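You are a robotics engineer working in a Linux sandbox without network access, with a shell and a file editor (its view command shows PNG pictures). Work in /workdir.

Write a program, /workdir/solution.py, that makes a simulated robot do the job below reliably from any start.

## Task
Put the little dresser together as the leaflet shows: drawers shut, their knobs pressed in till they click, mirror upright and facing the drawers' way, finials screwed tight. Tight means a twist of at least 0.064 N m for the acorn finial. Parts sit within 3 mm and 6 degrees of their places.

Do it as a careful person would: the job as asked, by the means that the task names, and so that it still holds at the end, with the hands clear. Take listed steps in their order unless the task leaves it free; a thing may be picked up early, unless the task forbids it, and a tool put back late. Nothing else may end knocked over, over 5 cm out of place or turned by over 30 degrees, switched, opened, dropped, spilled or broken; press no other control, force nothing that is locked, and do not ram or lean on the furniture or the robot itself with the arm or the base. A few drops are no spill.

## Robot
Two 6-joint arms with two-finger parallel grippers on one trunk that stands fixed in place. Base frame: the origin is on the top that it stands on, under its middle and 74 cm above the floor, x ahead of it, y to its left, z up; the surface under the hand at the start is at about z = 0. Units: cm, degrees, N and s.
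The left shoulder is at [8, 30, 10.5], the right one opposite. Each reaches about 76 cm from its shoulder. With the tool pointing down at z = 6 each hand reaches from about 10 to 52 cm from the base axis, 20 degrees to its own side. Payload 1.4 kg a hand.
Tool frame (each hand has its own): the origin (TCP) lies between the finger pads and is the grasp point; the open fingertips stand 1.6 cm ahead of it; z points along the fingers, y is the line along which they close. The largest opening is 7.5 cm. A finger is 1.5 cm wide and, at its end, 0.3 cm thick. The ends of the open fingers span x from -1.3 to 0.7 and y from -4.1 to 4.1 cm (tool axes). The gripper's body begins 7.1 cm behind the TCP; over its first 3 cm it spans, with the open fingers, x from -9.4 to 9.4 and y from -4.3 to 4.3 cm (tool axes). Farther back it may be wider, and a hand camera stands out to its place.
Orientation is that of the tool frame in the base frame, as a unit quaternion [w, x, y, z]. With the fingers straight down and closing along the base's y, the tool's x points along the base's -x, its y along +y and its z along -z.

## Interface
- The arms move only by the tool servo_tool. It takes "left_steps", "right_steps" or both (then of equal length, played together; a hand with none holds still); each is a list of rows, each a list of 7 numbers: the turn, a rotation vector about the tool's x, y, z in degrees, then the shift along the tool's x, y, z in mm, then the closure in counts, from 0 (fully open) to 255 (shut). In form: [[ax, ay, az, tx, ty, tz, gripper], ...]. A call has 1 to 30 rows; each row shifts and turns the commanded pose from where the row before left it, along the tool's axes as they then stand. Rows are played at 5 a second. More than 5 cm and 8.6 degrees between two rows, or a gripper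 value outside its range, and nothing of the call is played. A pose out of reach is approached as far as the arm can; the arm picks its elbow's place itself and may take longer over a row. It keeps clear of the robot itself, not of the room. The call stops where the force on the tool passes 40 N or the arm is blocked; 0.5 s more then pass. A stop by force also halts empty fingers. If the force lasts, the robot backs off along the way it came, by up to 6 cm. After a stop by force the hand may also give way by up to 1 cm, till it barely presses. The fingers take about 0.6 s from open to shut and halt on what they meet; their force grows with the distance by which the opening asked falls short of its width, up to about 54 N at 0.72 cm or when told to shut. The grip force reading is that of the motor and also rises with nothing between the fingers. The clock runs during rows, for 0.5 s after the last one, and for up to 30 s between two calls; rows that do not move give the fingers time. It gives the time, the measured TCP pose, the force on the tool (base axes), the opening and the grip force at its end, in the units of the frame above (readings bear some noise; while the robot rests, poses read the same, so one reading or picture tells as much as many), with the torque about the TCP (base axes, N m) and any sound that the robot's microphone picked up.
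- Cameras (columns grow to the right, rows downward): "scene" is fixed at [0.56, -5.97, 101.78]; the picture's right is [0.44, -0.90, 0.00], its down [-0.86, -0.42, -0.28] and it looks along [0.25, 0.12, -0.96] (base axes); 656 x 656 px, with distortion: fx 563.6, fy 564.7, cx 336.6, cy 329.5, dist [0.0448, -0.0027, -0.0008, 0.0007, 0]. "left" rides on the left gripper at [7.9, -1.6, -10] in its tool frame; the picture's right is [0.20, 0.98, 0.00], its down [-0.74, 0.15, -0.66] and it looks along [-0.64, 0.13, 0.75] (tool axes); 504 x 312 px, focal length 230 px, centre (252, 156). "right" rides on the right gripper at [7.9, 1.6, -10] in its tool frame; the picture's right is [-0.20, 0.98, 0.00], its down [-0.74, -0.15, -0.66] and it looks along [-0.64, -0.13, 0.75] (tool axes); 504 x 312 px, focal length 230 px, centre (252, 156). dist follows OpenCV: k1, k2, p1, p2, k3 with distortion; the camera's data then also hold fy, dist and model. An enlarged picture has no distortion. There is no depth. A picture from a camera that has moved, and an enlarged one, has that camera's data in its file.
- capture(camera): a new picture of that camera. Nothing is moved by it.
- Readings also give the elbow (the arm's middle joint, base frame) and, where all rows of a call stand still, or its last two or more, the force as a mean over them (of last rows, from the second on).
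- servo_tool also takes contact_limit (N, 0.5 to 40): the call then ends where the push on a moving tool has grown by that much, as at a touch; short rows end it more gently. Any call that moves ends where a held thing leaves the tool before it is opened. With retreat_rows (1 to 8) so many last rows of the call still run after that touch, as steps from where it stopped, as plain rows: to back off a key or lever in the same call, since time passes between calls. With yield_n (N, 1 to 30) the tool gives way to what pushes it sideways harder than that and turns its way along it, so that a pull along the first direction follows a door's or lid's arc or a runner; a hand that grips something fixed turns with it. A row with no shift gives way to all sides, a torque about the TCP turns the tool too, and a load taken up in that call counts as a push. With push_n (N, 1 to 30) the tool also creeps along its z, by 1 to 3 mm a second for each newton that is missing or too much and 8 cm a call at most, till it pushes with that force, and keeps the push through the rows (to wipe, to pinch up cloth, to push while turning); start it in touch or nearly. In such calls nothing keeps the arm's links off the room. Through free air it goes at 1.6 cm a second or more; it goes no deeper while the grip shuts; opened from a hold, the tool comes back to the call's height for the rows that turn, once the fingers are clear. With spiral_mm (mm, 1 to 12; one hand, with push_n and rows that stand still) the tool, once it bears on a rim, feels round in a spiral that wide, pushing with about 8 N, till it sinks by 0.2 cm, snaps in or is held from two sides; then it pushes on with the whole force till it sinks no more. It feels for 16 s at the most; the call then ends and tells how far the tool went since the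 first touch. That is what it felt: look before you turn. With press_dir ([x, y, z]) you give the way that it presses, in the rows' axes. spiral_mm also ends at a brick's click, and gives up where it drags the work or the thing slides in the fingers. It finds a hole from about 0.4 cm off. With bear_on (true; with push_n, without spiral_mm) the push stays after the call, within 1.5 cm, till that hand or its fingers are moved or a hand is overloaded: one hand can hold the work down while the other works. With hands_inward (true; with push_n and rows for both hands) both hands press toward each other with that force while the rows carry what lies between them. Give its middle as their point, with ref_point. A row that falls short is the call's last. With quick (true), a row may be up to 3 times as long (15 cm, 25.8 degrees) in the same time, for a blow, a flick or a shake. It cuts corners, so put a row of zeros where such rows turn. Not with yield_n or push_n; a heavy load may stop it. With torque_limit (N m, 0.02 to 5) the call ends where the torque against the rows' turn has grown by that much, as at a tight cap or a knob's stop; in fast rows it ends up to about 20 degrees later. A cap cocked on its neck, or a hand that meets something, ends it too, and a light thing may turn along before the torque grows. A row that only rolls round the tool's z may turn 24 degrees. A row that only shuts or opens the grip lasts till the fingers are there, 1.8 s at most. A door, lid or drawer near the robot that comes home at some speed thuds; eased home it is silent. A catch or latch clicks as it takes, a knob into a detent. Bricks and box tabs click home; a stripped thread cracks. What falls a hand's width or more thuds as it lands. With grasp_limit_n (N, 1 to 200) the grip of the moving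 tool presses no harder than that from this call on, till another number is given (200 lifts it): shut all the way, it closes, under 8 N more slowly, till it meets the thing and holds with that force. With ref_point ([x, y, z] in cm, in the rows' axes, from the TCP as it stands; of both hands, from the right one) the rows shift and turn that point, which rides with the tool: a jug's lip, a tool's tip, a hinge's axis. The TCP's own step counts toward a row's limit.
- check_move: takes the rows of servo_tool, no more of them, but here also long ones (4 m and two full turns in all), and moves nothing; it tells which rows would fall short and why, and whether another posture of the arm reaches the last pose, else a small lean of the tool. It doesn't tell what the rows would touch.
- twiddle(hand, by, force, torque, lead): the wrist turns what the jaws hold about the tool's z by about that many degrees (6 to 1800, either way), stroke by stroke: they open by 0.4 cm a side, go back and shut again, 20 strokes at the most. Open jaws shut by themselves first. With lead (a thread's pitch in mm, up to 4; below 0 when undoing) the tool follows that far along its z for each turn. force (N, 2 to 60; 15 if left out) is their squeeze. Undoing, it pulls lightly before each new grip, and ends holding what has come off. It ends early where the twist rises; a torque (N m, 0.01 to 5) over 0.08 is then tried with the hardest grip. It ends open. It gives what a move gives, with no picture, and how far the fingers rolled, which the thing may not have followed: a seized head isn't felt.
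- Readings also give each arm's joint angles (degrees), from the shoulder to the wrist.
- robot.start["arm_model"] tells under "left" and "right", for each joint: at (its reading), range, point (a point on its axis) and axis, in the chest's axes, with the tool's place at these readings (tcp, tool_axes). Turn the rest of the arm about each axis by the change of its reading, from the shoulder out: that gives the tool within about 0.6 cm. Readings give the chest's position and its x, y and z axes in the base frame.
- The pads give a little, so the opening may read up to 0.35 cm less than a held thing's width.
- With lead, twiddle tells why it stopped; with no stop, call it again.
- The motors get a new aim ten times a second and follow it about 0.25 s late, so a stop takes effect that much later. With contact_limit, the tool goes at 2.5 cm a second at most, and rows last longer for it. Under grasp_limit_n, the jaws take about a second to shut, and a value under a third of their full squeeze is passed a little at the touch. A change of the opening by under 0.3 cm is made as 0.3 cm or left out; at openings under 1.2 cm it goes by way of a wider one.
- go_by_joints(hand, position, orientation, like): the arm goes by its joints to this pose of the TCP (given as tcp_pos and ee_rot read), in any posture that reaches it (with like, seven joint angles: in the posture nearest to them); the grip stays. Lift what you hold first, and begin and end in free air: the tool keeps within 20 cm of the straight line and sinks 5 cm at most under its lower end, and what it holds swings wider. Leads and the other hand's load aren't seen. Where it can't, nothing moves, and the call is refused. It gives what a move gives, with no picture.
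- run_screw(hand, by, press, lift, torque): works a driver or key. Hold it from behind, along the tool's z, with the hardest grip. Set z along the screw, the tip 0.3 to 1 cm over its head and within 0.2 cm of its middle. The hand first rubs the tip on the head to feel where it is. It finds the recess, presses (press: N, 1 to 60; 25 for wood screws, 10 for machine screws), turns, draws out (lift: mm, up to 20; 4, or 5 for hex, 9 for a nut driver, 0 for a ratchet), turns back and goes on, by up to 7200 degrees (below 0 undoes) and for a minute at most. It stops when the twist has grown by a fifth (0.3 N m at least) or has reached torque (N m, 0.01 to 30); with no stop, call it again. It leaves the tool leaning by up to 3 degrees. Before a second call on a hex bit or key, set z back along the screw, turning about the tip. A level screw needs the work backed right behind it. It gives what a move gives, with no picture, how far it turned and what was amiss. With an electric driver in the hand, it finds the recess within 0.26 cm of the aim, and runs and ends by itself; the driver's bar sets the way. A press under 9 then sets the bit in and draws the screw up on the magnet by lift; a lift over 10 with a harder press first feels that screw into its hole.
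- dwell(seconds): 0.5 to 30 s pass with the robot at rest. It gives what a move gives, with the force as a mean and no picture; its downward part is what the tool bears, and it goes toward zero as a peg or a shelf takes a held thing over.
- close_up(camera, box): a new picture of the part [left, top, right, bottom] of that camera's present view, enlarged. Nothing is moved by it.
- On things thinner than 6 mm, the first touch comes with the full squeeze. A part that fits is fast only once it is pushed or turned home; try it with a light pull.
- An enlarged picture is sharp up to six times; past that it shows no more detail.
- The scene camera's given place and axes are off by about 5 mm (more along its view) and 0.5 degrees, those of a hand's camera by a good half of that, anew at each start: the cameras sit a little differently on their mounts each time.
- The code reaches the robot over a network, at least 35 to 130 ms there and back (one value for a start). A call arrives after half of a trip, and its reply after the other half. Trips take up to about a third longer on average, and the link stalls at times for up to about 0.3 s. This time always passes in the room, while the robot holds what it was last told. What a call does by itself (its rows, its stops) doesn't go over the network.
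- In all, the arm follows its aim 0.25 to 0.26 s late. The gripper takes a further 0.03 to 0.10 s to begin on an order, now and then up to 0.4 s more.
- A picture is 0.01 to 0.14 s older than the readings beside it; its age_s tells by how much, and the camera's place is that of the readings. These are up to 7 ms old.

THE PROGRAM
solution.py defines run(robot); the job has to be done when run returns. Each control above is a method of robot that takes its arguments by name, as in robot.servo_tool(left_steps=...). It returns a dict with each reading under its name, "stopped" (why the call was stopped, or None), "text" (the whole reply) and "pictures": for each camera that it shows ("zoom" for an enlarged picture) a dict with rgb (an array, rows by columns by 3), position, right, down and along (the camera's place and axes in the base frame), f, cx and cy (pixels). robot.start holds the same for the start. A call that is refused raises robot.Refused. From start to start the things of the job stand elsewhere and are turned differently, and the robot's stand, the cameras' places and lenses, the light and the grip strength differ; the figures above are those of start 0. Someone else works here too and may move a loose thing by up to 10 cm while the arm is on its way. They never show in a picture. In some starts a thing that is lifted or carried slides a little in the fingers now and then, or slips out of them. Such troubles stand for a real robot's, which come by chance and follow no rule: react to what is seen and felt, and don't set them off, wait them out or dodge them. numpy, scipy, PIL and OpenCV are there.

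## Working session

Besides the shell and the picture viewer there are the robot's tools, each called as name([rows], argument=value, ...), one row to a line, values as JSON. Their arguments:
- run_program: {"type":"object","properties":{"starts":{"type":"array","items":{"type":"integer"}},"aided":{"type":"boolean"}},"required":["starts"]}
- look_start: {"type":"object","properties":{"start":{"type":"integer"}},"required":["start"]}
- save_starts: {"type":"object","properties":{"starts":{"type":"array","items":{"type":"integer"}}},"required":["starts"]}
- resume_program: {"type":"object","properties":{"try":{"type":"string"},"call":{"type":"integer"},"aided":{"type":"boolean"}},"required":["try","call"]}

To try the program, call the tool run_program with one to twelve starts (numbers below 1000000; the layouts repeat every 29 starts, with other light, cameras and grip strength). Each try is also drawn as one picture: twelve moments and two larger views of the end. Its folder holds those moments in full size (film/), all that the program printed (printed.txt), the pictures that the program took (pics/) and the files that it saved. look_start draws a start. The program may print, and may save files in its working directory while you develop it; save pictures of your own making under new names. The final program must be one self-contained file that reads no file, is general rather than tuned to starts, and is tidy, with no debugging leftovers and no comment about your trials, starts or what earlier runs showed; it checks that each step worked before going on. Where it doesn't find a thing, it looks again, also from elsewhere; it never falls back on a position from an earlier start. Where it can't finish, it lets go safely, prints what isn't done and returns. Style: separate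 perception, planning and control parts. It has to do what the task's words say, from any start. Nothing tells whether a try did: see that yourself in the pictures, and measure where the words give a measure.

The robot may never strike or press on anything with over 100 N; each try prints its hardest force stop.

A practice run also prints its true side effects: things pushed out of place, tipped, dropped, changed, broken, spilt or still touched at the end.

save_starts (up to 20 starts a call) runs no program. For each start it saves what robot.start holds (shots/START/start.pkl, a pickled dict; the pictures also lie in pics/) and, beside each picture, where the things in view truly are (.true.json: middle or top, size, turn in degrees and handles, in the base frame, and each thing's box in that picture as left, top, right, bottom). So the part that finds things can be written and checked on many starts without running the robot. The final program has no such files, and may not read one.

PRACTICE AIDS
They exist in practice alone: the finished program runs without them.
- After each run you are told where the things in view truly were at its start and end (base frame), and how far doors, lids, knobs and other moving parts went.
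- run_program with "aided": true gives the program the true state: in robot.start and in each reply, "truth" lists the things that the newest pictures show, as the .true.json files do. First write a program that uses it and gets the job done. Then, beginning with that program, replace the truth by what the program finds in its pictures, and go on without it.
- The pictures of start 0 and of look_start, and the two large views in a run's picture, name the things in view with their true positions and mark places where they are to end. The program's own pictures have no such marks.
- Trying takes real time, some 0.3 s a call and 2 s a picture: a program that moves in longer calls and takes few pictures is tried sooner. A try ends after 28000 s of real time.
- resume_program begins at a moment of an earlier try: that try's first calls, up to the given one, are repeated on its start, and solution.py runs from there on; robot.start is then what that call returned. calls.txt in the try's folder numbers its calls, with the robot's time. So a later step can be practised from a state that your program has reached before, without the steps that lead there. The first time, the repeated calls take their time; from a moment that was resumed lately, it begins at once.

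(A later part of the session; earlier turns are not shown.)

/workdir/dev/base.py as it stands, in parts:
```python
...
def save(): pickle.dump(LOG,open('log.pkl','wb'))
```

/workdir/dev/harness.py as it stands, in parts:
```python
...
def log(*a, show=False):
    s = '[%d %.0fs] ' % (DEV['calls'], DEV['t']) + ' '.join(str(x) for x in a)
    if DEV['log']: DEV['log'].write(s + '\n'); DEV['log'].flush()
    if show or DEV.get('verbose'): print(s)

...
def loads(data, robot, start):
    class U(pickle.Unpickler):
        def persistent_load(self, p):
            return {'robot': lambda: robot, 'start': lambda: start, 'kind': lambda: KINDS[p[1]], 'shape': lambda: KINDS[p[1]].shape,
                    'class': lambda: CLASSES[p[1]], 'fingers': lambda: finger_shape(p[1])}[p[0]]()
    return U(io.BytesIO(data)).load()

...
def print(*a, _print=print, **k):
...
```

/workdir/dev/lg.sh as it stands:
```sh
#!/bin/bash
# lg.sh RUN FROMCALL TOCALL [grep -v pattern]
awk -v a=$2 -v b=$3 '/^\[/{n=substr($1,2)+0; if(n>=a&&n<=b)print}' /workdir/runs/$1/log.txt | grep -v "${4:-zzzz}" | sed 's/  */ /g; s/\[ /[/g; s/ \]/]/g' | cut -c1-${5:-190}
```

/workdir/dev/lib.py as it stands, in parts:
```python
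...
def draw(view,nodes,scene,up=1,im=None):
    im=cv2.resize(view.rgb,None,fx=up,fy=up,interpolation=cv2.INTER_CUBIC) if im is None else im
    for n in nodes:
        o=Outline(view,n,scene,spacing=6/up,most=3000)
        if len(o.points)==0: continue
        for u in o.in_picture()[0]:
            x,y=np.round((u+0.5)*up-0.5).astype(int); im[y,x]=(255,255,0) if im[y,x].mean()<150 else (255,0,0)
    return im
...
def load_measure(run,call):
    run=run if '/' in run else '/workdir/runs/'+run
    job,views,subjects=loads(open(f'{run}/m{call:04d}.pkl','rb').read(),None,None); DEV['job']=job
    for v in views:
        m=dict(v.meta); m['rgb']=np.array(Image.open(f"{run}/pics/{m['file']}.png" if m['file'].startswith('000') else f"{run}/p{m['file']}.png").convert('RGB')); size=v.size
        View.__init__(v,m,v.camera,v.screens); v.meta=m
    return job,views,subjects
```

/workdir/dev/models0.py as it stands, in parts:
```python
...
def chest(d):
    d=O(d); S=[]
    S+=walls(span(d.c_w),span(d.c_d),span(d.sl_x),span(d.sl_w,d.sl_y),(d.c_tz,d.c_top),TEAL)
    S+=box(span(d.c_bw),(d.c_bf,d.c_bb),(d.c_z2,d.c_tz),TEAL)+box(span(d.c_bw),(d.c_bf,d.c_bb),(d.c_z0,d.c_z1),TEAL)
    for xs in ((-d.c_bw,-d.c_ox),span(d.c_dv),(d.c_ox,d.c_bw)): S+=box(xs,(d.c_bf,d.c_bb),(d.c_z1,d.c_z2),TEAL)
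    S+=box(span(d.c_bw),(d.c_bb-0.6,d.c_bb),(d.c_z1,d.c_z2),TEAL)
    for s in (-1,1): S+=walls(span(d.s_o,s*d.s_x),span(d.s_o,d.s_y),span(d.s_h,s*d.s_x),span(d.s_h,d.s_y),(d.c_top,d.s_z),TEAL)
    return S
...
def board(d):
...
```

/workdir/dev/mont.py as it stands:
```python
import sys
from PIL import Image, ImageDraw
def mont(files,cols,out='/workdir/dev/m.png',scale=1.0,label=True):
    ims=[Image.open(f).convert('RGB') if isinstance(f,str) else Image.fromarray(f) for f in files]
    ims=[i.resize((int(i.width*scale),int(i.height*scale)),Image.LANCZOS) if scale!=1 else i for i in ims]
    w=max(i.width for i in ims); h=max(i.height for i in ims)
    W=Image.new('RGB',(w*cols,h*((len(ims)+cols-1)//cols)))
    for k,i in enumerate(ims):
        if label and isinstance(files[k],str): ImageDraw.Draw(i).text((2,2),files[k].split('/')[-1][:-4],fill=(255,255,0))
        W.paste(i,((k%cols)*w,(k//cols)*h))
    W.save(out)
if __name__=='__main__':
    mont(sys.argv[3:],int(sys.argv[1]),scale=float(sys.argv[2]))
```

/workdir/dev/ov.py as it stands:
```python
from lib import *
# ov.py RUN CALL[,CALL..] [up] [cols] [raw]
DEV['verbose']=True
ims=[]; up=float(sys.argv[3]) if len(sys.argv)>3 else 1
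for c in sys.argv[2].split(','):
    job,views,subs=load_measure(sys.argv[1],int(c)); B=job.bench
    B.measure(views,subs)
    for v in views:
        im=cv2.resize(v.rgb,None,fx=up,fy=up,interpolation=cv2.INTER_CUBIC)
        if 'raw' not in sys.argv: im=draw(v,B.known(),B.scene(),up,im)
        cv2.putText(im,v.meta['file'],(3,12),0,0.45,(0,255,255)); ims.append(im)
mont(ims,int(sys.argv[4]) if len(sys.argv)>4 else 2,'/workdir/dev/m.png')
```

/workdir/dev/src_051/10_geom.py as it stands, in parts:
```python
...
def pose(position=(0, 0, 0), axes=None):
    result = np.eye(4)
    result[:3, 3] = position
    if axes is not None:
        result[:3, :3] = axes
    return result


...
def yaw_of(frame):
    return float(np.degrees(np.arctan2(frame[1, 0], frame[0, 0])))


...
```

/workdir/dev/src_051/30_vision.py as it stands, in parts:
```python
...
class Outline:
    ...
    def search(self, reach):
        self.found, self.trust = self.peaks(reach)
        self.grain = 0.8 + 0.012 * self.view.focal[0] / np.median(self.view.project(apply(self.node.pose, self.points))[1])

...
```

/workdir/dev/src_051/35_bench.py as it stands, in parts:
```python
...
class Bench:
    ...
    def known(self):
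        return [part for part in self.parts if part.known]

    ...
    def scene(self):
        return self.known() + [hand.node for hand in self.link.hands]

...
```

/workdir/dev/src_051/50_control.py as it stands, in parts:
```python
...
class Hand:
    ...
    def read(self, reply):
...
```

```bash
cd /workdir; grep -n "class Link" -A75 src/50_control.py; ls runs/052_start41 | grep -v "^[mp][0-9]" | head -30; sed -n 372,381p runs/052_start41/calls.txt | cut -c1-300
```

```text
117:class Link:
118-    """The robot's calls. Every reply brings both hands up to date."""
119-
120-    def __init__(self, robot):
121-        self.robot, self.sounds = robot, []
122-        self.left, self.right = self.hands = [Hand(self, side, robot.start) for side in ('left', 'right')]
123-
124-    def call(self, name, **arguments):
125-        try:
126-            reply = getattr(self.robot, name)(**arguments)
127-        except self.robot.Refused as refusal:
128-            raise Trouble(f'{name} was refused: {refusal}') from refusal
129-        for hand in self.hands:
130-            hand.read(reply)
131-        self.sounds += re.findall(r'\w+', str(reply.get('heard') or '').lower())
132-        return reply
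133-
134-    def heard(self, *words):
135-        return any(word in self.sounds for word in words)
136-
137-    def picture(self, camera, box=None):
138-        if box is None:
139-            return self.call('capture', camera=camera)['pictures'][camera]
140-        return self.call('close_up', camera=camera, box=[float(side) for side in box])['pictures']['zoom']
141-
142-    def play(self, commands, **options):
143-        """Plays lists of commanded postures, one for each hand that moves."""
144-        aims = {hand: hand.aims(postures) for hand, postures in commands.items()}
145-        count = max(len(poses) for poses in aims.values())
146-        for start in range(0, count - 1, 30):
147-            chunks = {hand: (poses + poses[-1:] * count)[start:min(start + 31, count)] for hand, poses in aims.items()}
148-            reply = self.call('servo_tool', **{hand.side + '_steps': hand.rows(poses) for hand, poses in chunks.items()}, **options)
149-            short = re.search(r'row (\d+): ([^;]*); short by ([\d.]+) cm and ([\d.]+) deg', str(reply.get('text', '')))
150-            for hand, poses in chunks.items():
151-                hand.command = poses[-1]
152-                hand.locate()
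153-                if reply.get('stopped'):
154-                    hand.aim_anew(hand.kinematics.forward(hand.joints))
155-                elif short and 'meet' in short[2]:
156-                    ends = poses[int(short[1]) - 1:int(short[1]) + 1]
157-                    missing = np.max(np.array(short.groups()[2:], float) / np.maximum(distance(*ends), 1e-3))
158-                    hand.aim_anew(blend(*ends, 1 - min(missing, 1)))
159-                elif short:
160-                    hand.aim_anew(hand.command if np.abs(hand.push).max() < 5 else hand.kinematics.forward(hand.joints))
161-            if reply.get('stopped'):
162-                raise Blocked(f'a move was stopped: {reply["stopped"]}')
163-            if short and ('meet' in short[2] or float(short[3]) > 1):
164-                raise Guarded(f'a move was cut short: {short[2]}')
165-
166-
167-class Hand:
168-    """One arm. Postures and poses that it is given are true ones; it allows for its offsets, sag and friction."""
169-
170-    def __init__(self, link, side, start):
171-        self.link, self.side = link, side
172-        self.kinematics = Kinematics(start['arm_model'][side], np.array(start['chest position']))
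173-        self.offsets, self.leads, self.travel, self.closure = Offsets(self.kinematics), Leads(), np.zeros(6), 0
174-        self.joints = self.kinematics.from_readings(start[side + '_joint angles'])
175-        self.node, self.gap, self.load = Node(side + ' hand'), None, None
176-        self.command, self.bracing, self.bent = self.kinematics.forward(self.joints), None, np.zeros(6)
177-        self.read(start)
178-        self.camera = Node(side + ' camera', inverse(self.command) @ camera_pose(start['pictures'][side]), parent=self.node)
179-        self.camera.doubt(0.2, 0.3)
180-        self.body = Body(self.kinematics, self.camera.local[1, 3])
181-
182-    @property
183-    def other(self):
184-        return self.link.right if self is self.link.left else self.link.left
185-
186-    @property
187-    def pose(self):
188-        return self.node.pose
189-
190-    @property
191-    def posture(self):
192-        return self.joints + self.offset
calls.txt
film
film.png
log.txt
pics
printed.txt
solution.py
state_chest_6.pkl
state_drawer1_41.pkl
state_drawer2_100.pkl
state_knob1_165.pkl
state_knob2_218.pkl
state_survey_0.pkl
truth.txt
372 534.5 s close_up
373 534.6 s close_up
374 537.6 s servo_tool
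375 537.7 s close_up
376 537.8 s close_up
377 540.8 s servo_tool
378 540.9 s close_up
379 541.0 s close_up
380 544.1 s servo_tool
381 544.2 s close_up
```

```bash
cd /workdir; for r in runs/05[02]_start*; do python3 - $r <<'E'
import re,sys
L=open(sys.argv[1]+'/log.txt').read().split('\n'); out=[]; seq=[]
for l in L:
    if '== ' in l: seq=[]
    m=re.search(r'check knob in (\S+)',l)
    if m:
        v=float(m[1]); seq=seq+[v] if v>0.25 else []
    if re.search(r"heard: .*(snap|click|pop)",l): out.append(' '.join('%.2f'%v for v in seq)+' '+re.search(r'heard: ([^\']*)',l)[1]); seq=[]
    if 'did not click' in l: out.append(' '.join('%.2f'%v for v in seq)+' NOCLICK')
print(sys.argv[1][-11:],' | '.join(out))
E
done
```

```text
050_start17 1.01 1.02 snap | 0.83 0.92 0.97 snap
/050_start2 0.57 0.75 snap | 1.00 1.02 1.05 snap
050_start20 0.44 0.46 snap | 0.66 0.94 0.97 0.98 snap
050_start21 0.58 0.76 snap | 0.64 0.77 snap
050_start22 
050_start23 0.75 0.77 snap | 0.69 0.98 1.00 snap
050_start24 
050_start25 0.56 0.76 snap | 0.55 0.78 snap
050_start26 0.52 0.53 0.53 0.54 0.54 0.54 0.53 0.53 NOCLICK | 0.76 0.76 snap | 0.58 0.59 snap
050_start27 0.72 0.77 0.59 snap | 0.65 0.84 snap
050_start28 0.58 0.79 snap | 0.61 0.77 0.78 snap
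/050_start9 0.62 0.81 0.79 snap | 0.75 0.77 0.79 snap
52_start111 0.60 1.11 2.58 3.58 4.41 5.61 7.10 7.45 NOCLICK
052_start22 0.70 0.71 snap | 0.62 0.99 snap
052_start24 0.58 0.92 snap
052_start32 0.77 0.99 1.00 snap | 0.44 0.97 1.01 snap
052_start36 0.62 0.79 snap | 0.75 0.77 0.78 snap
052_start38 0.58 0.72 snap | 0.63 0.77 0.78 snap
052_start39 0.67 0.78 snap | 0.71 0.78 0.79 snap
052_start40 0.69 0.97 snap | 0.54 0.76 0.77 snap
052_start41 0.70 0.76 snap | 0.43 0.75 0.83 0.84 0.85 1.12 1.18 1.20 NOCLICK | 0.74 0.37 0.35 0.66 pop
052_start51 0.75 0.79 snap | 0.59 0.84 snap
052_start53 0.78 0.94 snap
052_start82 0.67 0.76 snap | 0.45 0.76 0.77 snap
```

```bash
cd /workdir/dev; python3 - <<'E'
from lib import *
for c in (373,376,379,382,394,400):
    job,views,subj=loads(open(f'/workdir/runs/052_start41/m{c:04d}.pkl','rb').read(),None,None); print(c,job.link.sounds)
E
cd ..; grep -E "TROUBLE|FAILED" runs/052_start111/log.txt | cut -c1-160; dev/lg.sh 052_start111 268 316 'glide|near|TRUE|zzz' 190 | grep -v "glide\|near" | tail -42;  python3 - <<'E'
import json
for l in open('/workdir/runs/052_start111/truth.txt'):
    c,t,x=json.loads(l)
    if c in (270,290,293,296,299,302,305,308,311,313):
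        print(c,[(a[0].split()[-1][:3],a[1],a[2]) for a in x if any(k in a[0] for k in ('chest','drawer','board'))and (a[1][1]<2)])
E
```

```text
373 []
376 []
379 []
382 []
394 []
400 []
[20 50s] TROUBLE chest: the right arm found no free way < set_chest take approach review locate search rest travel
[313 511s] TROUBLE knob 1: the knob did not click < put_knob click_in
[392 714s] TROUBLE knob 1: the chest was not found < recover review locate search
[478 853s] TROUBLE knob 1: there is no room to hold the chest down < put_knob hold_chest
[554 1088s] TROUBLE knob 1: the mirror has been moved < put_knob fetch pick_up take approach
[616 1184s] TROUBLE knob 1: the chest is not where it was < put_knob hold_chest brace
[694 1372s] TROUBLE knob 1: the chest was not found < recover review locate search
[718 1400s] TROUBLE knob 1: the knob cannot be brought into reach < put_knob fetch pick_up nudge
[718 1400s] FAILED knob 1 Trouble('knob 1 failed')
[268 463s] measure 2 knob ev 0.87/217 mv 0.07/0.1 drawer ev 0.82/142 mv 0.06/0.3 chest ev 0.52/114 mv 0.02/0.3 hands 0.06/0.1 0.02/0.0 cpu 0.3
[268 463s] check knob in -0.26 tip -0.26 aside [-0.16 0. -0.11] turn [0.1 0. 0.3]
[270 469s] press left [2. -0.1 -0.] (0.1, 14) moved [0.39 -0.02 0.02] turned [-0.6 -0.5 0.3]
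[271 472s] press left [2. -0.1 -0.] (0.1, 12) moved [0.15 -0.23 0.34] turned [-0.9 -0.6 0.1]
[273 472s] measure 2 knob ev 0.89/205 mv 0.14/0.2 drawer ev 0.83/153 mv 0.06/0.2 chest ev 0.45/127 mv 0.02/0.2 hands 0.14/0.2 0.01/0.0 cpu 0.3
[273 472s] check knob in 0.60 tip 0.60 aside [0.08 0. 0.18] turn [0.1 -0.9 -0.6]
[276 475s] measure 2 knob ev 0.83/188 mv 0.86/1.8 drawer ev 0.65/170 mv 0.08/0.2 chest ev 0.00/0 mv 0.00/0.0 ABSENT hands 0.87/1.7 0.00/0.0 cpu 1.4
[276 475s] check knob in 1.11 tip 1.11 aside [-0.03 -0. 0.67] turn [0. -1.6 -0.8]
[279 480s] measure 2 knob ev 0.89/158 mv 0.55/0.7 drawer ev 0.42/180 mv 0.05/0.1 chest ev 0.00/0 mv 0.00/0.0 ABSENT hands 0.53/1.0 0.00/0.0 cpu 1.5
[279 480s] check knob in 2.58 tip 2.58 aside [0.11 -0. 1.57] turn [-1.8 -5.1 -2.4]
[282 484s] measure 2 knob ev 0.00/0 mv 0.97/1.2 ABSENT drawer ev 0.34/213 mv 0.05/0.0 chest ev 0.00/0 mv 0.00/0.0 ABSENT hands 0.94/1.2 0.00/0.0 cpu 1.3
[287 484s] measure 4 knob ev 0.91/41 mv 0.08/1.1 drawer ev 0.34/334 mv 0.27/0.4 chest ev 0.00/0 mv 0.00/0.0 ABSENT hands 0.05/0.1 0.00/0.0 cpu 3.0
[287 484s] check knob in 3.58 tip 3.58 aside [0.66 -0. 2.78] turn [-3.2 -9.7 -3.3]
[290 492s] measure 2 knob ev 0.00/0 mv 1.55/2.7 ABSENT drawer ev 0.44/181 mv 0.09/0.2 chest ev 0.00/0 mv 0.00/0.0 ABSENT hands 1.51/2.7 0.00/0.0 cpu 1.2
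[295 492s] measure 4 knob ev 0.86/38 mv 0.52/13.2 drawer ev 0.44/312 mv 0.48/1.0 chest ev 0.00/0 mv 0.00/0.0 ABSENT hands 0.06/0.1 0.00/0.0 cpu 2.6
[295 492s] check knob in 4.41 tip 4.41 aside [-0.31 -0. 2.97] turn [-6.6 1.7 -3.6]
[298 500s] measure 2 knob ev 0.84/49 mv 1.37/2.1 drawer ev 0.51/170 mv 0.03/0.1 chest ev 0.00/0 mv 0.00/0.0 ABSENT hands 1.31/2.1 0.00/0.0 cpu 0.8
[298 500s] check knob in 5.61 tip 5.61 aside [0.23 -0. 5.] turn [-8.5 -13.3 -7.7]
[301 503s] measure 2 knob ev 0.00/0 mv 0.02/0.0 ABSENT drawer ev 0.59/121 mv 0.03/0.0 chest ev 0.49/23 mv 0.02/0.0 hands 0.02/0.0 0.01/0.0 cpu 0.2
[306 503s] measure 4 knob ev 0.85/45 mv 0.09/2.0 drawer ev 0.53/272 mv 0.56/3.0 chest ev 0.37/214 mv 0.09/2.6 hands 0.20/0.5 0.13/0.2 cpu 1.2
[306 503s] check knob in 7.10 tip 7.10 aside [-0.79 -0. 4.94] turn [-13.7 -12.6 -6.1]
[308 508s] measure 1 knob ev 0.00/0 mv 0.27/1.3 ABSENT drawer ev 0.69/108 mv 0.01/0.1 chest ev 0.00/0 mv 0.00/0.0 ABSENT hands 0.27/1.3 0.00/0.0 cpu 0.5
[312 508s] measure 3 knob ev 0.90/85 mv 0.47/6.6 drawer ev 0.71/249 mv 0.28/0.2 chest ev 0.34/124 mv 0.24/0.4 hands 0.03/0.1 0.00/0.0 cpu 0.5
[312 508s] check knob in 7.45 tip 7.45 aside [-1.46 -0. 6.43] turn [-11.7 -21.6 -7.8]
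[313 511s] TROUBLE knob 1: the knob did not click < put_knob click_in
270 [('che', [35.7, -0.8, 4.9], -92.0), ('dra', [34.2, -6.0, 4.6], -92.0), ('kno', [27.3, -6.0, 4.8], 84.0), ('boa', [32.4, 0.2, 1.4], -94.0)]
290 [('che', [39.7, -0.3, 4.9], -73.0), ('dra', [39.9, -5.7, 4.6], -73.0), ('kno', [35.3, -6.0, 8.7], 128.0), ('boa', [32.4, 0.2, 1.4], -94.0)]
293 [('che', [39.7, -0.3, 4.9], -73.0), ('dra', [39.9, -5.7, 4.6], -73.0), ('kno', [35.3, -5.9, 8.7], 128.0), ('boa', [32.4, 0.2, 1.4], -94.0)]
296 [('che', [39.9, -0.2, 4.9], -72.0), ('dra', [40.2, -5.7, 4.6], -72.0), ('kno', [36.9, -5.3, 9.8], 151.0), ('boa', [32.4, 0.2, 1.4], -94.0)]
299 [('che', [39.9, -0.2, 4.9], -72.0), ('dra', [40.2, -5.7, 4.6], -72.0), ('kno', [37.8, -4.4, 9.9], 154.0), ('boa', [32.4, 0.2, 1.4], -94.0)]
302 [('che', [39.9, -0.2, 4.9], -72.0), ('dra', [40.2, -5.7, 4.6], -72.0), ('kno', [37.8, -4.4, 9.9], 154.0), ('boa', [32.4, 0.2, 1.4], -94.0)]
305 [('che', [39.9, -0.2, 4.9], -72.0), ('dra', [40.2, -5.7, 4.6], -72.0), ('kno', [37.8, -4.4, 9.9], 154.0), ('boa', [32.4, 0.2, 1.4], -94.0)]
308 [('che', [39.9, -0.2, 4.9], -72.0), ('dra', [40.2, -5.7, 4.6], -72.0), ('kno', [37.9, -4.0, 11.0], 152.0), ('boa', [32.4, 0.2, 1.4], -94.0)]
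311 [('che', [39.9, -0.2, 4.9], -72.0), ('dra', [40.2, -5.7, 4.6], -72.0), ('kno', [37.9, -4.0, 11.0], 152.0), ('boa', [32.4, 0.2, 1.4], -94.0)]
313 [('che', [39.9, -0.2, 4.9], -72.0), ('dra', [40.2, -5.7, 4.6], -72.0), ('kno', [37.9, -4.0, 11.0], 152.0), ('boa', [32.4, 0.2, 1.4], -94.0)]
```

```bash
cd /workdir; dev/lg.sh 052_start111 236 268 'near|TRUE|zzz' 200 | grep -v "glide left" | tail -32; cd dev; python3 ov.py 052_start111 273,276 1 2 >/dev/null
```

```text
[236 422s] gap left 0 54 -> 1.83 60.0
[240 430s] travel right to [27.44 -29.92 19.37] q [0. -28. 22. -24. 0. 0.] left [0.42 0.24 -0.08 -0.14 -0.83 -0.11] cpu 0.0
[241 437s] travel left to [23.91 -5.14 6.02] q [-73. 19. 11. -45. 37. 66.] left [-0.38 0.9 -0.36 0.1 0.58 0.22] cpu 0.1
[243 444s] travel right to [39.71 -8.84 11.23] q [18. 23. -5. -19. 20. -95.] left [-0.16 -0.58 0.01 -0.06 0.29 0.16] cpu 0.1
[244 444s] measure 1 chest ev 0.00/0 mv 0.00/0.0 ABSENT hands 0.00/0.0 0.91/1.9 cpu 0.2
[248 444s] measure 4 hands 0.11/0.1 0.03/0.0 cpu 0.2
[248 444s] review che 0.42/373 [] cpu 0.5
[249 448s] glide right want [-0.13 -0.41 3.07 -4.94 0.98 0.27] left [0.13 -0.57 0.46 -0.15 0.13 0.01] err [-0.19 0.06 0.18]
[250 450s] press right [-0. -0. -22.] () moved [-0.89 -3.92 -6.06] turned [-14.2 3.9 0.3]
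[254 450s] measure 4 knob ev 0.75/310 mv 0.08/1.0 drawer ev 0.75/241 mv 0.15/0.4 chest ev 0.41/353 mv 0.18/0.1 hands 0.09/0.0 0.64/1.7 cpu 1.3
[254 450s] check knob in -1.85 tip -1.85 aside [-0.03 0. -0.06] turn [0. 1. -0.7]
[258 455s] measure 2 knob ev 0.87/219 mv 0.19/0.6 drawer ev 0.81/143 mv 0.09/0.4 chest ev 0.55/126 mv 0.04/0.3 hands 0.10/0.1 0.00/0.0 cpu 0.3
[258 455s] check knob in -0.09 tip -0.09 aside [-0.08 0. -0.08] turn [-0.7 -0.7 0.1]
[263 459s] measure 2 knob ev 0.84/219 mv 0.08/0.1 drawer ev 0.80/145 mv 0.02/0.1 chest ev 0.55/123 mv 0.03/0.1 hands 0.07/0.1 0.00/0.0 cpu 0.4
[263 459s] check knob in -0.27 tip -0.27 aside [-0.09 0. -0.22] turn [0. -0.1 0.3]
[268 463s] measure 2 knob ev 0.87/217 mv 0.07/0.1 drawer ev 0.82/142 mv 0.06/0.3 chest ev 0.52/114 mv 0.02/0.3 hands 0.06/0.1 0.02/0.0 cpu 0.3
[268 463s] check knob in -0.26 tip -0.26 aside [-0.16 0. -0.11] turn [0.1 0. 0.3]
```

View /workdir/dev/m.png

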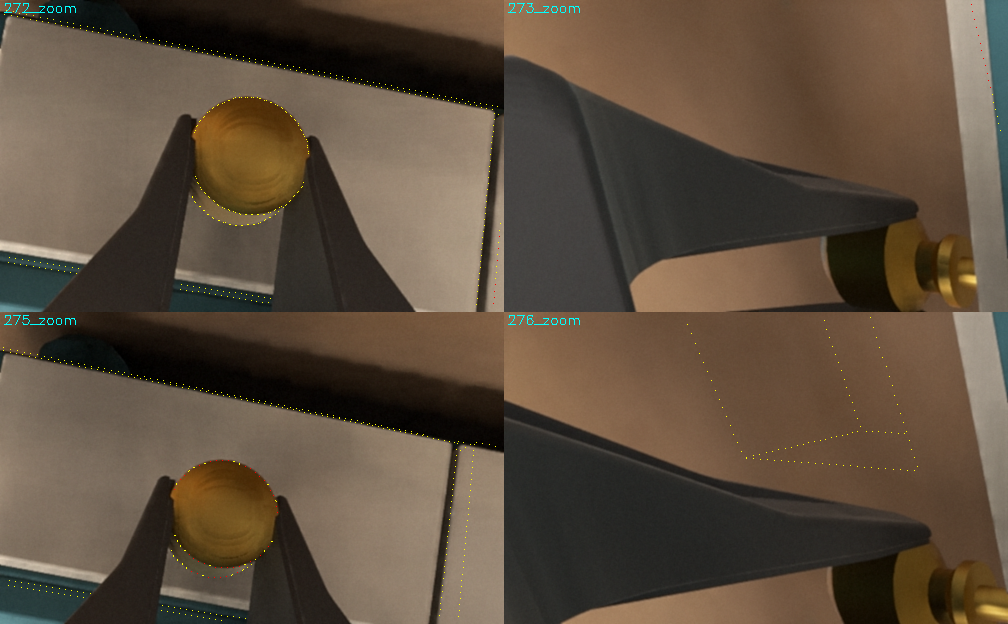

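```bash
cd /workdir/dev; python3 - <<'E'
from lib import *
job,views,subj=load_measure('052_start111',244); b=job.bench
print('chest',b.chest.pose[:3,3],yaw_of(b.chest.pose),'board',b.board.pose[:3,3],yaw_of(b.board.pose)); h=job.link.right
print(h.pose[:3,3],np.sqrt(np.diag(h.node.cov))[:3],np.degrees(np.sqrt(np.diag(h.node.cov))[3:]),h.offset)
for c in (2,3,6,12,20,40,100,150,200,244):
    fs=sorted(glob.glob('/workdir/runs/052_start111/m0*.pkl')); f=[x for x in fs if int(x[-8:-4])>=c][0]
    j,_,_=loads(open(f,'rb').read(),None,None); print(f[-8:],j.link.right.camera.local[:3,3],j.link.right.offset,j.bench.board.pose[:3,3].round(1),j.bench.chest.pose[:3,3].round(1))
im=draw(views[0],b.known()+[h.node],b.scene(),up=2); Image.fromarray(im).save('m.png')
E
./lg.sh 052_start111 0 24 'near|TRUE|glide' 170 | head -40
```

```text
chest [35.44 -0.36  0.61] -92.24320372515429 board [32.14  0.54 -0.  ] -93.80325934443513
[39.71 -8.84 11.23] [0.25 0.2  0.26] [0.55 0.38 0.5 ] [-6.28  8.86 10.04 -7.86 -0.2   0.71]
0003.pkl [ 7.66  1.8  -9.38] [-5.29 10.82  8.51 -8.02 -1.32  0.47] [32.1  0.5 -0. ] [29.1 -1.5  0.6]
0003.pkl [ 7.66  1.8  -9.38] [-5.29 10.82  8.51 -8.02 -1.32  0.47] [32.1  0.5 -0. ] [29.1 -1.5  0.6]
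0012.pkl [ 7.66  1.8  -9.38] [-5.29 10.82  8.51 -8.02 -1.32  0.47] [32.1  0.5 -0. ] [29.1 -1.5  0.6]
0012.pkl [ 7.66  1.8  -9.38] [-5.29 10.82  8.51 -8.02 -1.32  0.47] [32.1  0.5 -0. ] [29.1 -1.5  0.6]
0028.pkl [ 7.66  1.8  -9.38] [-5.21 11.25  7.84 -7.38 -1.4   0.28] [32.1  0.5 -0. ] [29.1 -1.5  0.6]
0042.pkl [ 7.66  1.8  -9.38] [-5.23 11.35  7.72 -7.27 -1.37  0.3 ] [32.1  0.5 -0. ] [29.1 -1.5  0.6]
0104.pkl [ 7.66  1.8  -9.38] [-5.62  8.92 12.01 -7.69 -0.18  0.64] [32.1  0.5 -0. ] [35.2 -0.2  0.6]
0150.pkl [ 7.66  1.8  -9.38] [-6.33  5.27 15.36 -9.89  0.66  0.99] [32.1  0.5 -0. ] [35.3 -0.5  0.6]
0205.pkl [ 7.66  1.8  -9.38] [-6.46  7.29 11.68 -9.3   0.26  0.26] [32.1  0.5 -0. ] [35.5 -0.3  0.6]
0244.pkl [ 7.66  1.8  -9.38] [-6.28  8.86 10.04 -7.86 -0.2   0.71] [32.1  0.5 -0. ] [35.4 -0.4  0.6]
[0 0s] == survey
[0 0s] measure 1 drawer ev 0.00/0 mv 0.00/0.0 ABSENT drawer ev 0.90/314 mv 0.23/0.2 rail ev 0.00/0 mv 0.00/0.0 ABSENT post ev 0.00/0 mv 0.00/0.0 ABSENT post ev 0.00/0 mv 
[0 0s] measure 1 drawer ev 0.00/0 mv 0.00/0.0 ABSENT drawer ev 0.00/0 mv 0.00/0.0 ABSENT rail ev 0.00/0 mv 0.00/0.0 ABSENT post ev 0.00/0 mv 0.00/0.0 ABSENT post ev 0.00/
[0 0s] find chest True 0.76 [29.13 -1.45 5.5] cpu 1.7
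[0 0s] find finial True 0.67 [26.18 -37.7 1.7] cpu 1.1
[0 0s] find finial False 0.58 [22.28 -23.58 2.3] cpu 1.1
[2 20s] travel left to [29.63 -20.83 16.78] q [-64. 36. -32. -41. -19. -72.] left [0.01 0.42 0.22 -0.03 0.16 0.09] cpu 0.2
[3 20s] measure 1 finial ev 0.00/0 mv 0.00/0.0 ABSENT hands 1.28/1.6 0.00/0.0 cpu 0.2
[3 20s] find finial False 0.58 [26.18 -37.7 1.7] cpu 0.3
[4 20s] measure 1 finial ev 0.00/0 mv 0.00/0.0 ABSENT hands 0.02/0.1 0.00/0.0 cpu 0.1
[4 20s] find finial False 0.58 [26.18 -37.7 1.7] cpu 0.3
[6 29s] travel left to [27.4 30.05 19.11] q [0. -28. 22. -24. 0. 0.] left [0.1 -0.19 -0.24 -0.25 -0.34 -0.15] cpu 0.1
[6 29s] == chest
[6 29s] take chest left z [-0. -0. -1.] x [-1. -0. 0.] depth 1.0 score 24.50
[7 31s] gap left 4.359999999999999 None -> 4.4 0.1
[8 34s] travel left to [20.25 0.69 13.35] q [-57. 17. -7. -10. -0. 57.] left [-0.01 0.18 -0.49 0.24 0.12 -0.] cpu 0.0
[12 34s] measure 4 hands 0.22/0.4 0.06/0.4 cpu 0.2
[12 34s] review che 0.70/712 dra 0.80/657 dra 0.78/97 kno 0.16/178 kno 0.17/164 rai 0.62/62 pos 0.66/389 pos 0.18/176 mir 0.17/498 MISSING ['knob', 'knob', 'post', 'mirro
[13 40s] travel left to [34.39 31.79 8.01] q [10. 24. -0. -10. -6. 23.] left [-0.34 -0.42 0.34 0.48 -0.08 0.2] cpu 0.0
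[14 40s] measure 1 knob ev 0.00/0 mv 0.00/0.0 ABSENT hands 0.25/0.4 0.00/0.0 cpu 0.2
[14 40s] find knob True 0.81 [34.89 26.89 1.61] cpu 0.2
[15 40s] orient knob 0.78 [34.88 26.89 1.63] [1. -0.03 0.01] was [1. -0.03 0.03]
[15 40s] measure 2 knob ev 0.77/331 mv 0.02/0.2 hands 0.03/0.1 0.00/0.0 cpu 0.1
[16 44s] travel left to [25.7 32.25 8.01] q [3. 8. 20. -14. 3. -10.] left [0.44 -0.21 -0.47 0.06 0.08 -0.44] cpu 0.0
[17 44s] measure 1 knob ev 0.00/0 mv 0.00/0.0 ABSENT hands 0.11/0.6 0.00/0.0 cpu 0.1
[17 44s] find knob False 0.58 [26.55 32.48 2.39] cpu 0.1
[18 46s] travel left to [25.95 32.42 8.37] q [3. 8. 20. -14. 3. -10.] left [0. -0.06 0.45 -0.48 0.25 0.38] cpu 0.0
[19 46s] measure 1 knob ev 0.00/0 mv 0.00/0.0 ABSENT hands 0.05/0.2 0.00/0.0 cpu 0.1
[19 46s] find knob False 0.58 [26.55 32.48 2.39] cpu 0.1
[20 50s] travel left to [27.48 30.07 19.64] q [0. -28. 22. -24. 0. 0.] left [-0.12 0.33 0.4 -0.27 -0.13 -0.14] cpu 0.0
[20 50s] TROUBLE chest: the right arm found no free way < set_chest take approach review locate search rest travel
```

View /workdir/dev/m.png

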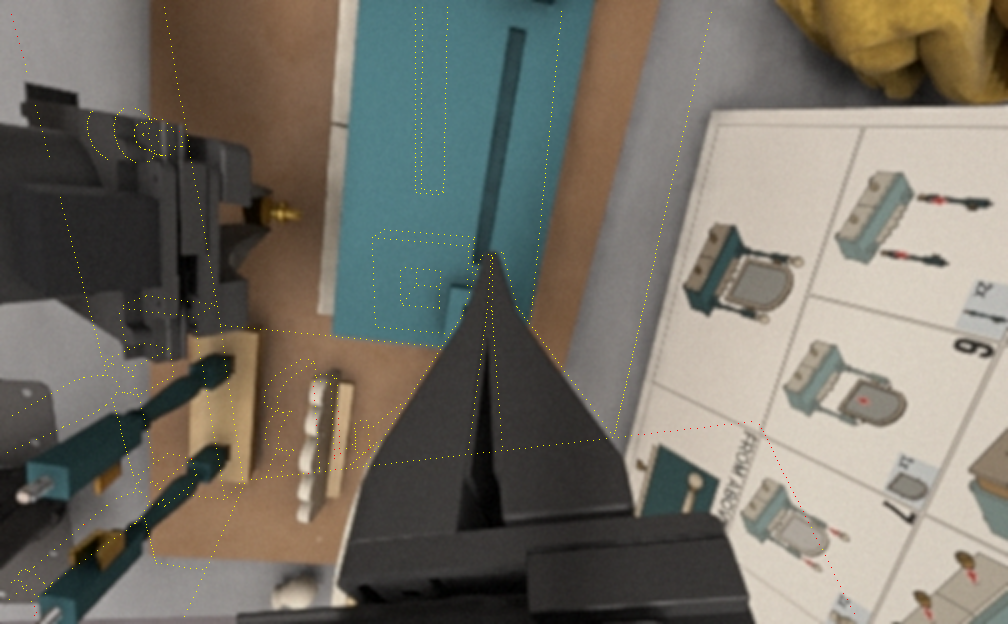

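```bash
cd /workdir; sed -n 1,92p src/50_control.py; sed -n 192,226p src/50_control.py; cd dev; python3 - <<'E'
from lib import *
for r in sorted(glob.glob('/workdir/runs/052_start*')):
    fs=sorted(glob.glob(r+'/m0*.pkl')); j,_,_=loads(open(fs[1],'rb').read(),None,None); print(r[-8:],fs[1][-8:],j.link.left.offset.round(1),j.link.right.offset.round(1))
E
```

```text
# ======================================================================================================
# Control: moving soft arms exactly
# ======================================================================================================


class Trouble(Exception):
    """A step did not work."""


class Barred(Trouble):
    """There is no free way for an arm."""


class Blocked(Trouble):
    """The robot has cut a move short."""


class Guarded(Blocked):
    """The robot has cut a move short to keep clear of itself."""


class Offsets:
    """How far the true joint angles lie from their readings, in a state of posture, travel and push.

    A Gaussian process with shares for the joints' zeros, the arm's footing, bending, play and give under load."""

    ZEROS, BENDING, PLAY, GIVE = np.array([1.5, 1.5, 1.5, 1.5, 1.5, 2.0]), 0.33, 0.13, 0.07
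    FOOTING = np.r_[0.65, 0.65, 0.5, np.radians([0.5, 0.5, 0.5])]

    def __init__(self, kinematics):
        self.kinematics, self.samples, self.rest = kinematics, [], np.zeros(6)

    def state(self, joints, travel, push):
        """Rows of joint values: the three given, then what each error of the footing amounts to."""
        lever = pose(self.kinematics.points[0] - self.kinematics.forward(joints)[:3, 3])
        footing = np.linalg.lstsq(self.kinematics.jacobian(joints), twist_matrix(lever) * self.FOOTING, rcond=1e-3)[0]
        return np.vstack([joints, travel, push, footing.T])

    def _kernel(self, a, b):
        apart = a[:, None, :3] - b[None, :, :3]
        near = np.exp(-0.5 * np.sum((apart[:, :, 0] / (35, 30, 30, 35, 35, 70)) ** 2, 2))
        values = self.ZEROS ** 2 + self.BENDING ** 2 * near[..., None] + self.PLAY ** 2 * np.exp(-np.abs(apart[:, :, 1]) / 1.5)
        values += self.GIVE ** 2 * a[:, None, 2] * b[None, :, 2] * np.exp(-np.abs(apart[:, :, 2]) / 6)
        blocks = np.einsum('abi,ij->aibj', values, np.eye(6)) + np.einsum('aki,bkj->aibj', a[:, 3:], b[:, 3:])
        return blocks.reshape(6 * len(a), 6 * len(b))

    def predict(self, state):
        mean, prior = self.rest - self.GIVE * state[2], self._kernel(state[None], state[None])
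        if not self.samples:
            return mean, prior
        cross = self._kernel(state[None], self.states)
        return mean + cross @ self.weights, prior - cross @ self.precision @ cross.T

    def at(self, tools):
        """The shares of the zeros and the footing, at true poses of the tool."""
        if not self.samples:
            return np.zeros(np.shape(tools)[:-2] + (6,))
        weights, solve = self.weights.reshape(-1, 6), self.kinematics.solve
        error = self.FOOTING * np.einsum('bkj,bj->k', self.states[:, 3:], weights)
        undoing = turn_about(self.kinematics.points[0], error[3:], -np.degrees(norm(error[3:]))) @ pose(-error[:3])
        footing = np.nan_to_num(wrap(solve(tools) - solve(undoing @ tools)))
        return self.rest + self.ZEROS ** 2 * weights.sum(0) + np.clip(footing, -12, 12)

    def learn(self, state, before, after):
        """Keeps what a picture added, given the mean and covariance before and after it."""
        (mean, cov), (new_mean, new_cov) = before, after
        information = np.linalg.inv(new_cov) - np.linalg.inv(cov)
        pull = np.linalg.solve(new_cov, new_mean) - np.linalg.solve(cov, mean) + information @ (self.GIVE * state[2])
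        fading = np.linalg.inv(np.eye(6) + information * 0.03 ** 2)
        information, pull = fading @ information, fading @ pull
        if self.samples and norm(self.samples[-1][0][:3] - state[:3]) < 0.3:
            _, earlier, earlier_pull = self.samples.pop()
            information, pull = information + earlier, pull + earlier_pull
        self.samples.append((state, information, pull))
        if len(self.samples) > 30:
            postures = np.array([sample[0][0] for sample in self.samples])
            self.samples.pop(int(np.argmin([np.abs(postures[i + 1:] - postures[i]).max(1).min() for i in range(26)])))
        if self._weigh() > 50 and len(self.samples) <= 8:
            self.samples, self.rest = self.samples[-1:], np.zeros(6)
            self._weigh()
        self.rest = self.rest + new_mean - self.predict(state)[0]

    def _weigh(self):
        """Solves for the weights of the samples. Returns how badly the last one agrees with the others (chi square)."""
        self.states, information = np.array([s[0] for s in self.samples]), block_diag(*[s[1] for s in self.samples])
        gain = np.linalg.inv(np.eye(len(information)) + information @ self._kernel(self.states, self.states))
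        self.weights, self.precision = gain @ np.concatenate([s[2] for s in self.samples]), gain @ information
        return self.weights[-6:] @ np.linalg.lstsq(self.precision[-6:, -6:], self.weights[-6:], rcond=1e-6)[0]


        return self.joints + self.offset

    def read(self, reply):
        if self.side + '_joint angles' not in reply:
            return
        joints = self.kinematics.from_readings(reply[self.side + '_joint angles'])
        gap = float(reply[self.side + '_finger_gap'])
        if gap != self.gap:
            self.gap, self.node.shape = gap, finger_shape(gap)
        self.travel = self.travel + np.abs(joints - self.joints)
        self.joints = joints
        self.locate()

    @property
    def push(self):
        """By how much each joint's command leads beyond what friction explains."""
        lead = np.nan_to_num(self.kinematics.solve(self.command) - self.joints - self.leads.lead(0))
        return lead - np.clip(lead, -self.leads.friction, self.leads.friction)

    @property
    def held_back(self):
        """Whether the tool trails its command by more than it does in free air."""
        lag = self.kinematics.jacobian(self.posture) @ self.push
        return np.abs(self.push).max() > 3.5 and (norm(lag[:3]) > 2.0 or norm(lag[3:]) > np.radians(3.5))

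    @property
    def state(self):
        return self.offsets.state(self.joints, self.travel, self.push)

    def locate(self):
        self.offset, self.offset_cov = self.offsets.predict(self.state)
        self.node.local = self.kinematics.forward(self.posture)
        jacobian = self._tool_jacobian()
        self.node.cov = jacobian @ self.offset_cov @ jacobian.T

start111 0003.pkl [ 0.7 -1.2  1.2  0.2 -1.4 -0.6] [-5.3 10.8  8.5 -8.  -1.3  0.5]
_start22 0002.pkl [ 0.3 -2.9  2.3 -3.1 -1.3  0.7] [-0.4  2.  -2.5  2.7  1.  -3.6]
_start24 0006.pkl [ 1.9 -2.7  1.8  1.4 -1.9 -1.7] [ 2.6  1.4  0.1  0.7 -1.7 -2.8]
_start32 0006.pkl [-0.5 -1.8  1.   0.7  0.3  2.2] [ 0.3  2.  -2.1  2.7 -1.4 -4.3]
_start36 0002.pkl [ 0.3  5.5 -8.9  4.3 -1.5  2.3] [ 0.3  2.5 -4.2  2.9  0.7  1.8]
_start38 0002.pkl [-0.3 -0.  -0.6 -0.5 -0.9  4.8] [-0.6 -0.8  0.7 -0.7 -0.5  0.7]
_start39 0002.pkl [-0.7 -0.7  0.5 -0.1 -0.5 -0.8] [-0.1  0.7 -1.1  2.5 -0.1 -1.2]
_start40 0002.pkl [-1.3 -2.1  2.5 -0.3  1.4 -1.4] [-0.5 -0.4  0.4  1.2  0.7  3.6]
_start41 0002.pkl [-0.2  1.4 -2.7  2.2 -0.4 -2.5] [ 0.6 -0.5  0.  -0.2 -0.9  1. ]
_start51 0002.pkl [ 1.5 -3.6  4.3 -4.3 -1.2 -0.5] [ 0.6  0.9 -1.2  2.3  1.4 -4.4]
_start53 0002.pkl [ 2.2 -1.8  2.  -0.  -1.5 -1.8] [-2.1  7.7  6.  -8.1  0.6  0.2]
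_start82 0006.pkl [ 0.1 -0.8  0.2  0.7 -1.6 -0. ] [ 0.3 -0.7  0.2  0.2 -0.5 -0.5]
```

```bash
cd /workdir; grep -E "TROUBLE|FAILED" runs/052_start36/log.txt | cut -c1-170 | head -7; dev/lg.sh 052_start36 1195 1236 'near|TRUE|glide' 190 | tail -44
```

```text
[55 111s] TROUBLE chest: the finial has been moved < set_chest take approach
[578 973s] TROUBLE mirror: the finial was not found < put_mirror fetch pick_up take approach review locate search
[906 1690s] TROUBLE finial 2: the finial was not found < put_finial fetch pick_up locate search
[987 1835s] TROUBLE finial 2: the finial is not where it was < put_finial fetch pick_up take approach
[1226 2381s] TROUBLE mirror upright: the fingers missed the mirror < set_upright take close_on
[1234 2384s] TROUBLE mirror upright: the mirror cannot be reached < set_upright
[1242 2388s] TROUBLE mirror upright: the mirror cannot be reached < set_upright
[1201 2336s] measure 1 drawer ev 0.85/84 mv 0.10/0.5 chest ev 0.80/85 mv 0.05/0.3 hands 0.04/0.1 0.00/0.0 cpu 0.1
[1201 2336s] == mirror upright
[1203 2344s] travel right to [34.83 -3.01 29.02] q [57. -4. -4. -30. -18. 109.] left [0.89 -1.32 0.81 -1.27 -0.85 -0.23] cpu 0.0
[1205 2344s] measure 2 mirror ev 0.59/569 mv 0.40/2.6 post ev 0.00/0 mv 0.00/0.0 ABSENT post ev 0.00/0 mv 0.00/0.0 ABSENT chest ev 0.00/0 mv 0.00/0.0 ABSENT hands 0.00/0.0 0.79/2.7 cpu 2.0
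[1207 2344s] measure 2 mirror ev 0.59/570 mv 0.02/0.1 post ev 0.00/0 mv 0.00/0.0 ABSENT post ev 0.00/0 mv 0.00/0.0 ABSENT chest ev 0.00/0 mv 0.00/0.0 ABSENT hands 0.00/0.0 0.10/0.2 cpu 1.6
[1207 2344s] lean -10.5 [([34.9, 5.0, 18.6], 10)]
[1207 2344s] lean -10.5 [([34.9, 5.0, 18.6], 10)]
[1207 2344s] take mirror left z [-0.13 -0.86 -0.5] x [-0.13 0.52 -0.85] depth 0.3 score 6.50
[1208 2350s] gap left 2.58 None -> 2.6 0.0
[1209 2357s] TRUE mirror [([34.9, 5.0, 18.6], 11)]
[1210 2359s] TRUE mirror [([35.0, 5.0, 18.6], 1)]
[1210 2359s] travel left to [38.8 7.18 28.26] q [-17. 27. -45. 4. -59. -62.] left [-0.03 -0.57 1.51 -0.68 -0.34 -0.18] cpu 0.1
[1211 2359s] TRUE mirror [([35.0, 5.0, 18.6], 2)]
[1212 2359s] TRUE mirror [([35.0, 5.0, 18.6], 6)]
[1213 2359s] TRUE mirror [([34.9, 5.0, 18.6], 13)]
[1214 2359s] TRUE mirror [([34.9, 5.0, 18.6], 15)]
[1214 2359s] measure 4 hands 0.00/0.0 0.01/0.1 cpu 0.3
[1214 2359s] review che 0.58/368 [] cpu 0.7
[1215 2359s] TRUE mirror [([34.9, 5.0, 18.6], 12)]
[1215 2359s] measure 1 mirror ev 0.48/95 mv 0.07/0.5 post ev 0.00/0 mv 0.00/0.0 ABSENT post ev 0.00/0 mv 0.00/0.0 ABSENT hands 1.13/1.4 0.00/0.0 cpu 0.3
[1216 2363s] TRUE mirror [([35.0, 4.9, 18.6], 2)]
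[1216 2363s] glide left want [-1.66 -3.81 8.22 -6.74 -0.76 2.09] left [0.09 -1.01 0.25 0.33 0.41 -0.16] err [-0.31 0.26 0.43]
[1217 2363s] measure 1 mirror ev 0.00/0 mv 0.00/0.0 ABSENT post ev 0.00/0 mv 0.00/0.0 ABSENT post ev 0.00/0 mv 0.00/0.0 ABSENT hands 0.00/0.0 0.00/0.0 cpu 0.1
[1218 2366s] TRUE mirror [([35.5, 4.2, 18.7], 17)]
[1218 2366s] glide left want [-2.09 -4.57 11.87 -11.13 1.04 3.83] left [-0.64 1.81 0.64 -2.96 2.94 -0.34] err [1.38 -0.32 -1.88]
[1219 2367s] TRUE mirror [([39.8, 3.9, 18.9], 52)]
[1219 2367s] glide left want [-0.64 1.81 0.64 -2.96 2.94 -0.34] left [0.48 -0.36 -0.71 -1.12 0.75 0.3] err [0.69 0.24 0.5]
[1220 2369s] TRUE mirror [([40.2, 4.0, 18.8], 49)]
[1220 2369s] glide left want [0.48 -0.36 -0.71 -1.12 0.75 0.3] left [0.13 -0.38 0.1 0.12 -0.15 0.32] err [-0.13 0.1 0.23]
[1221 2371s] TRUE mirror [([34.4, 4.8, 18.6], 21)]
[1221 2371s] gap left 0 20 -> 0.0 0.0
[1222 2372s] TRUE mirror [([34.0, 4.8, 18.6], 12)]
[1223 2373s] TRUE mirror [([34.1, 4.7, 18.6], 1)]
[1223 2373s] gap left 2.58 None -> 2.6 0.0
[1224 2376s] TRUE mirror [([34.1, 4.8, 18.6], 10)]
[1224 2376s] glide left want [0. 5.51 -18.12 12.61 -0. -0.] left [-0.14 -1.17 1.81 0.01 -0.12 -0.07] err [-0.59 0.09 -0.03]
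[1225 2381s] TRUE mirror [([34.1, 5.0, 18.6], 6)]
[1225 2381s] travel left to [31.8 16.62 34.44] q [-45. -19. -7. -13. 16. -112.] left [-0.39 0.62 -1.62 -0.21 -0.63 1.01] cpu 0.0
[1226 2381s] measure 1 mirror ev 0.00/0 mv 0.00/0.0 ABSENT hands 0.21/0.3 0.00/0.0 cpu 0.3
[1226 2381s] find mirror True 0.60 [34.51 8.35 1.19] cpu 0.5
[1226 2381s] TROUBLE mirror upright: the fingers missed the mirror < set_upright take close_on
[1234 2384s] measure 4 hands 0.08/0.1 0.05/0.1 cpu 0.4
[1234 2384s] review che 0.53/617 mir 0.46/177 [] cpu 1.1
[1234 2384s] TROUBLE mirror upright: the mirror cannot be reached < set_upright
```

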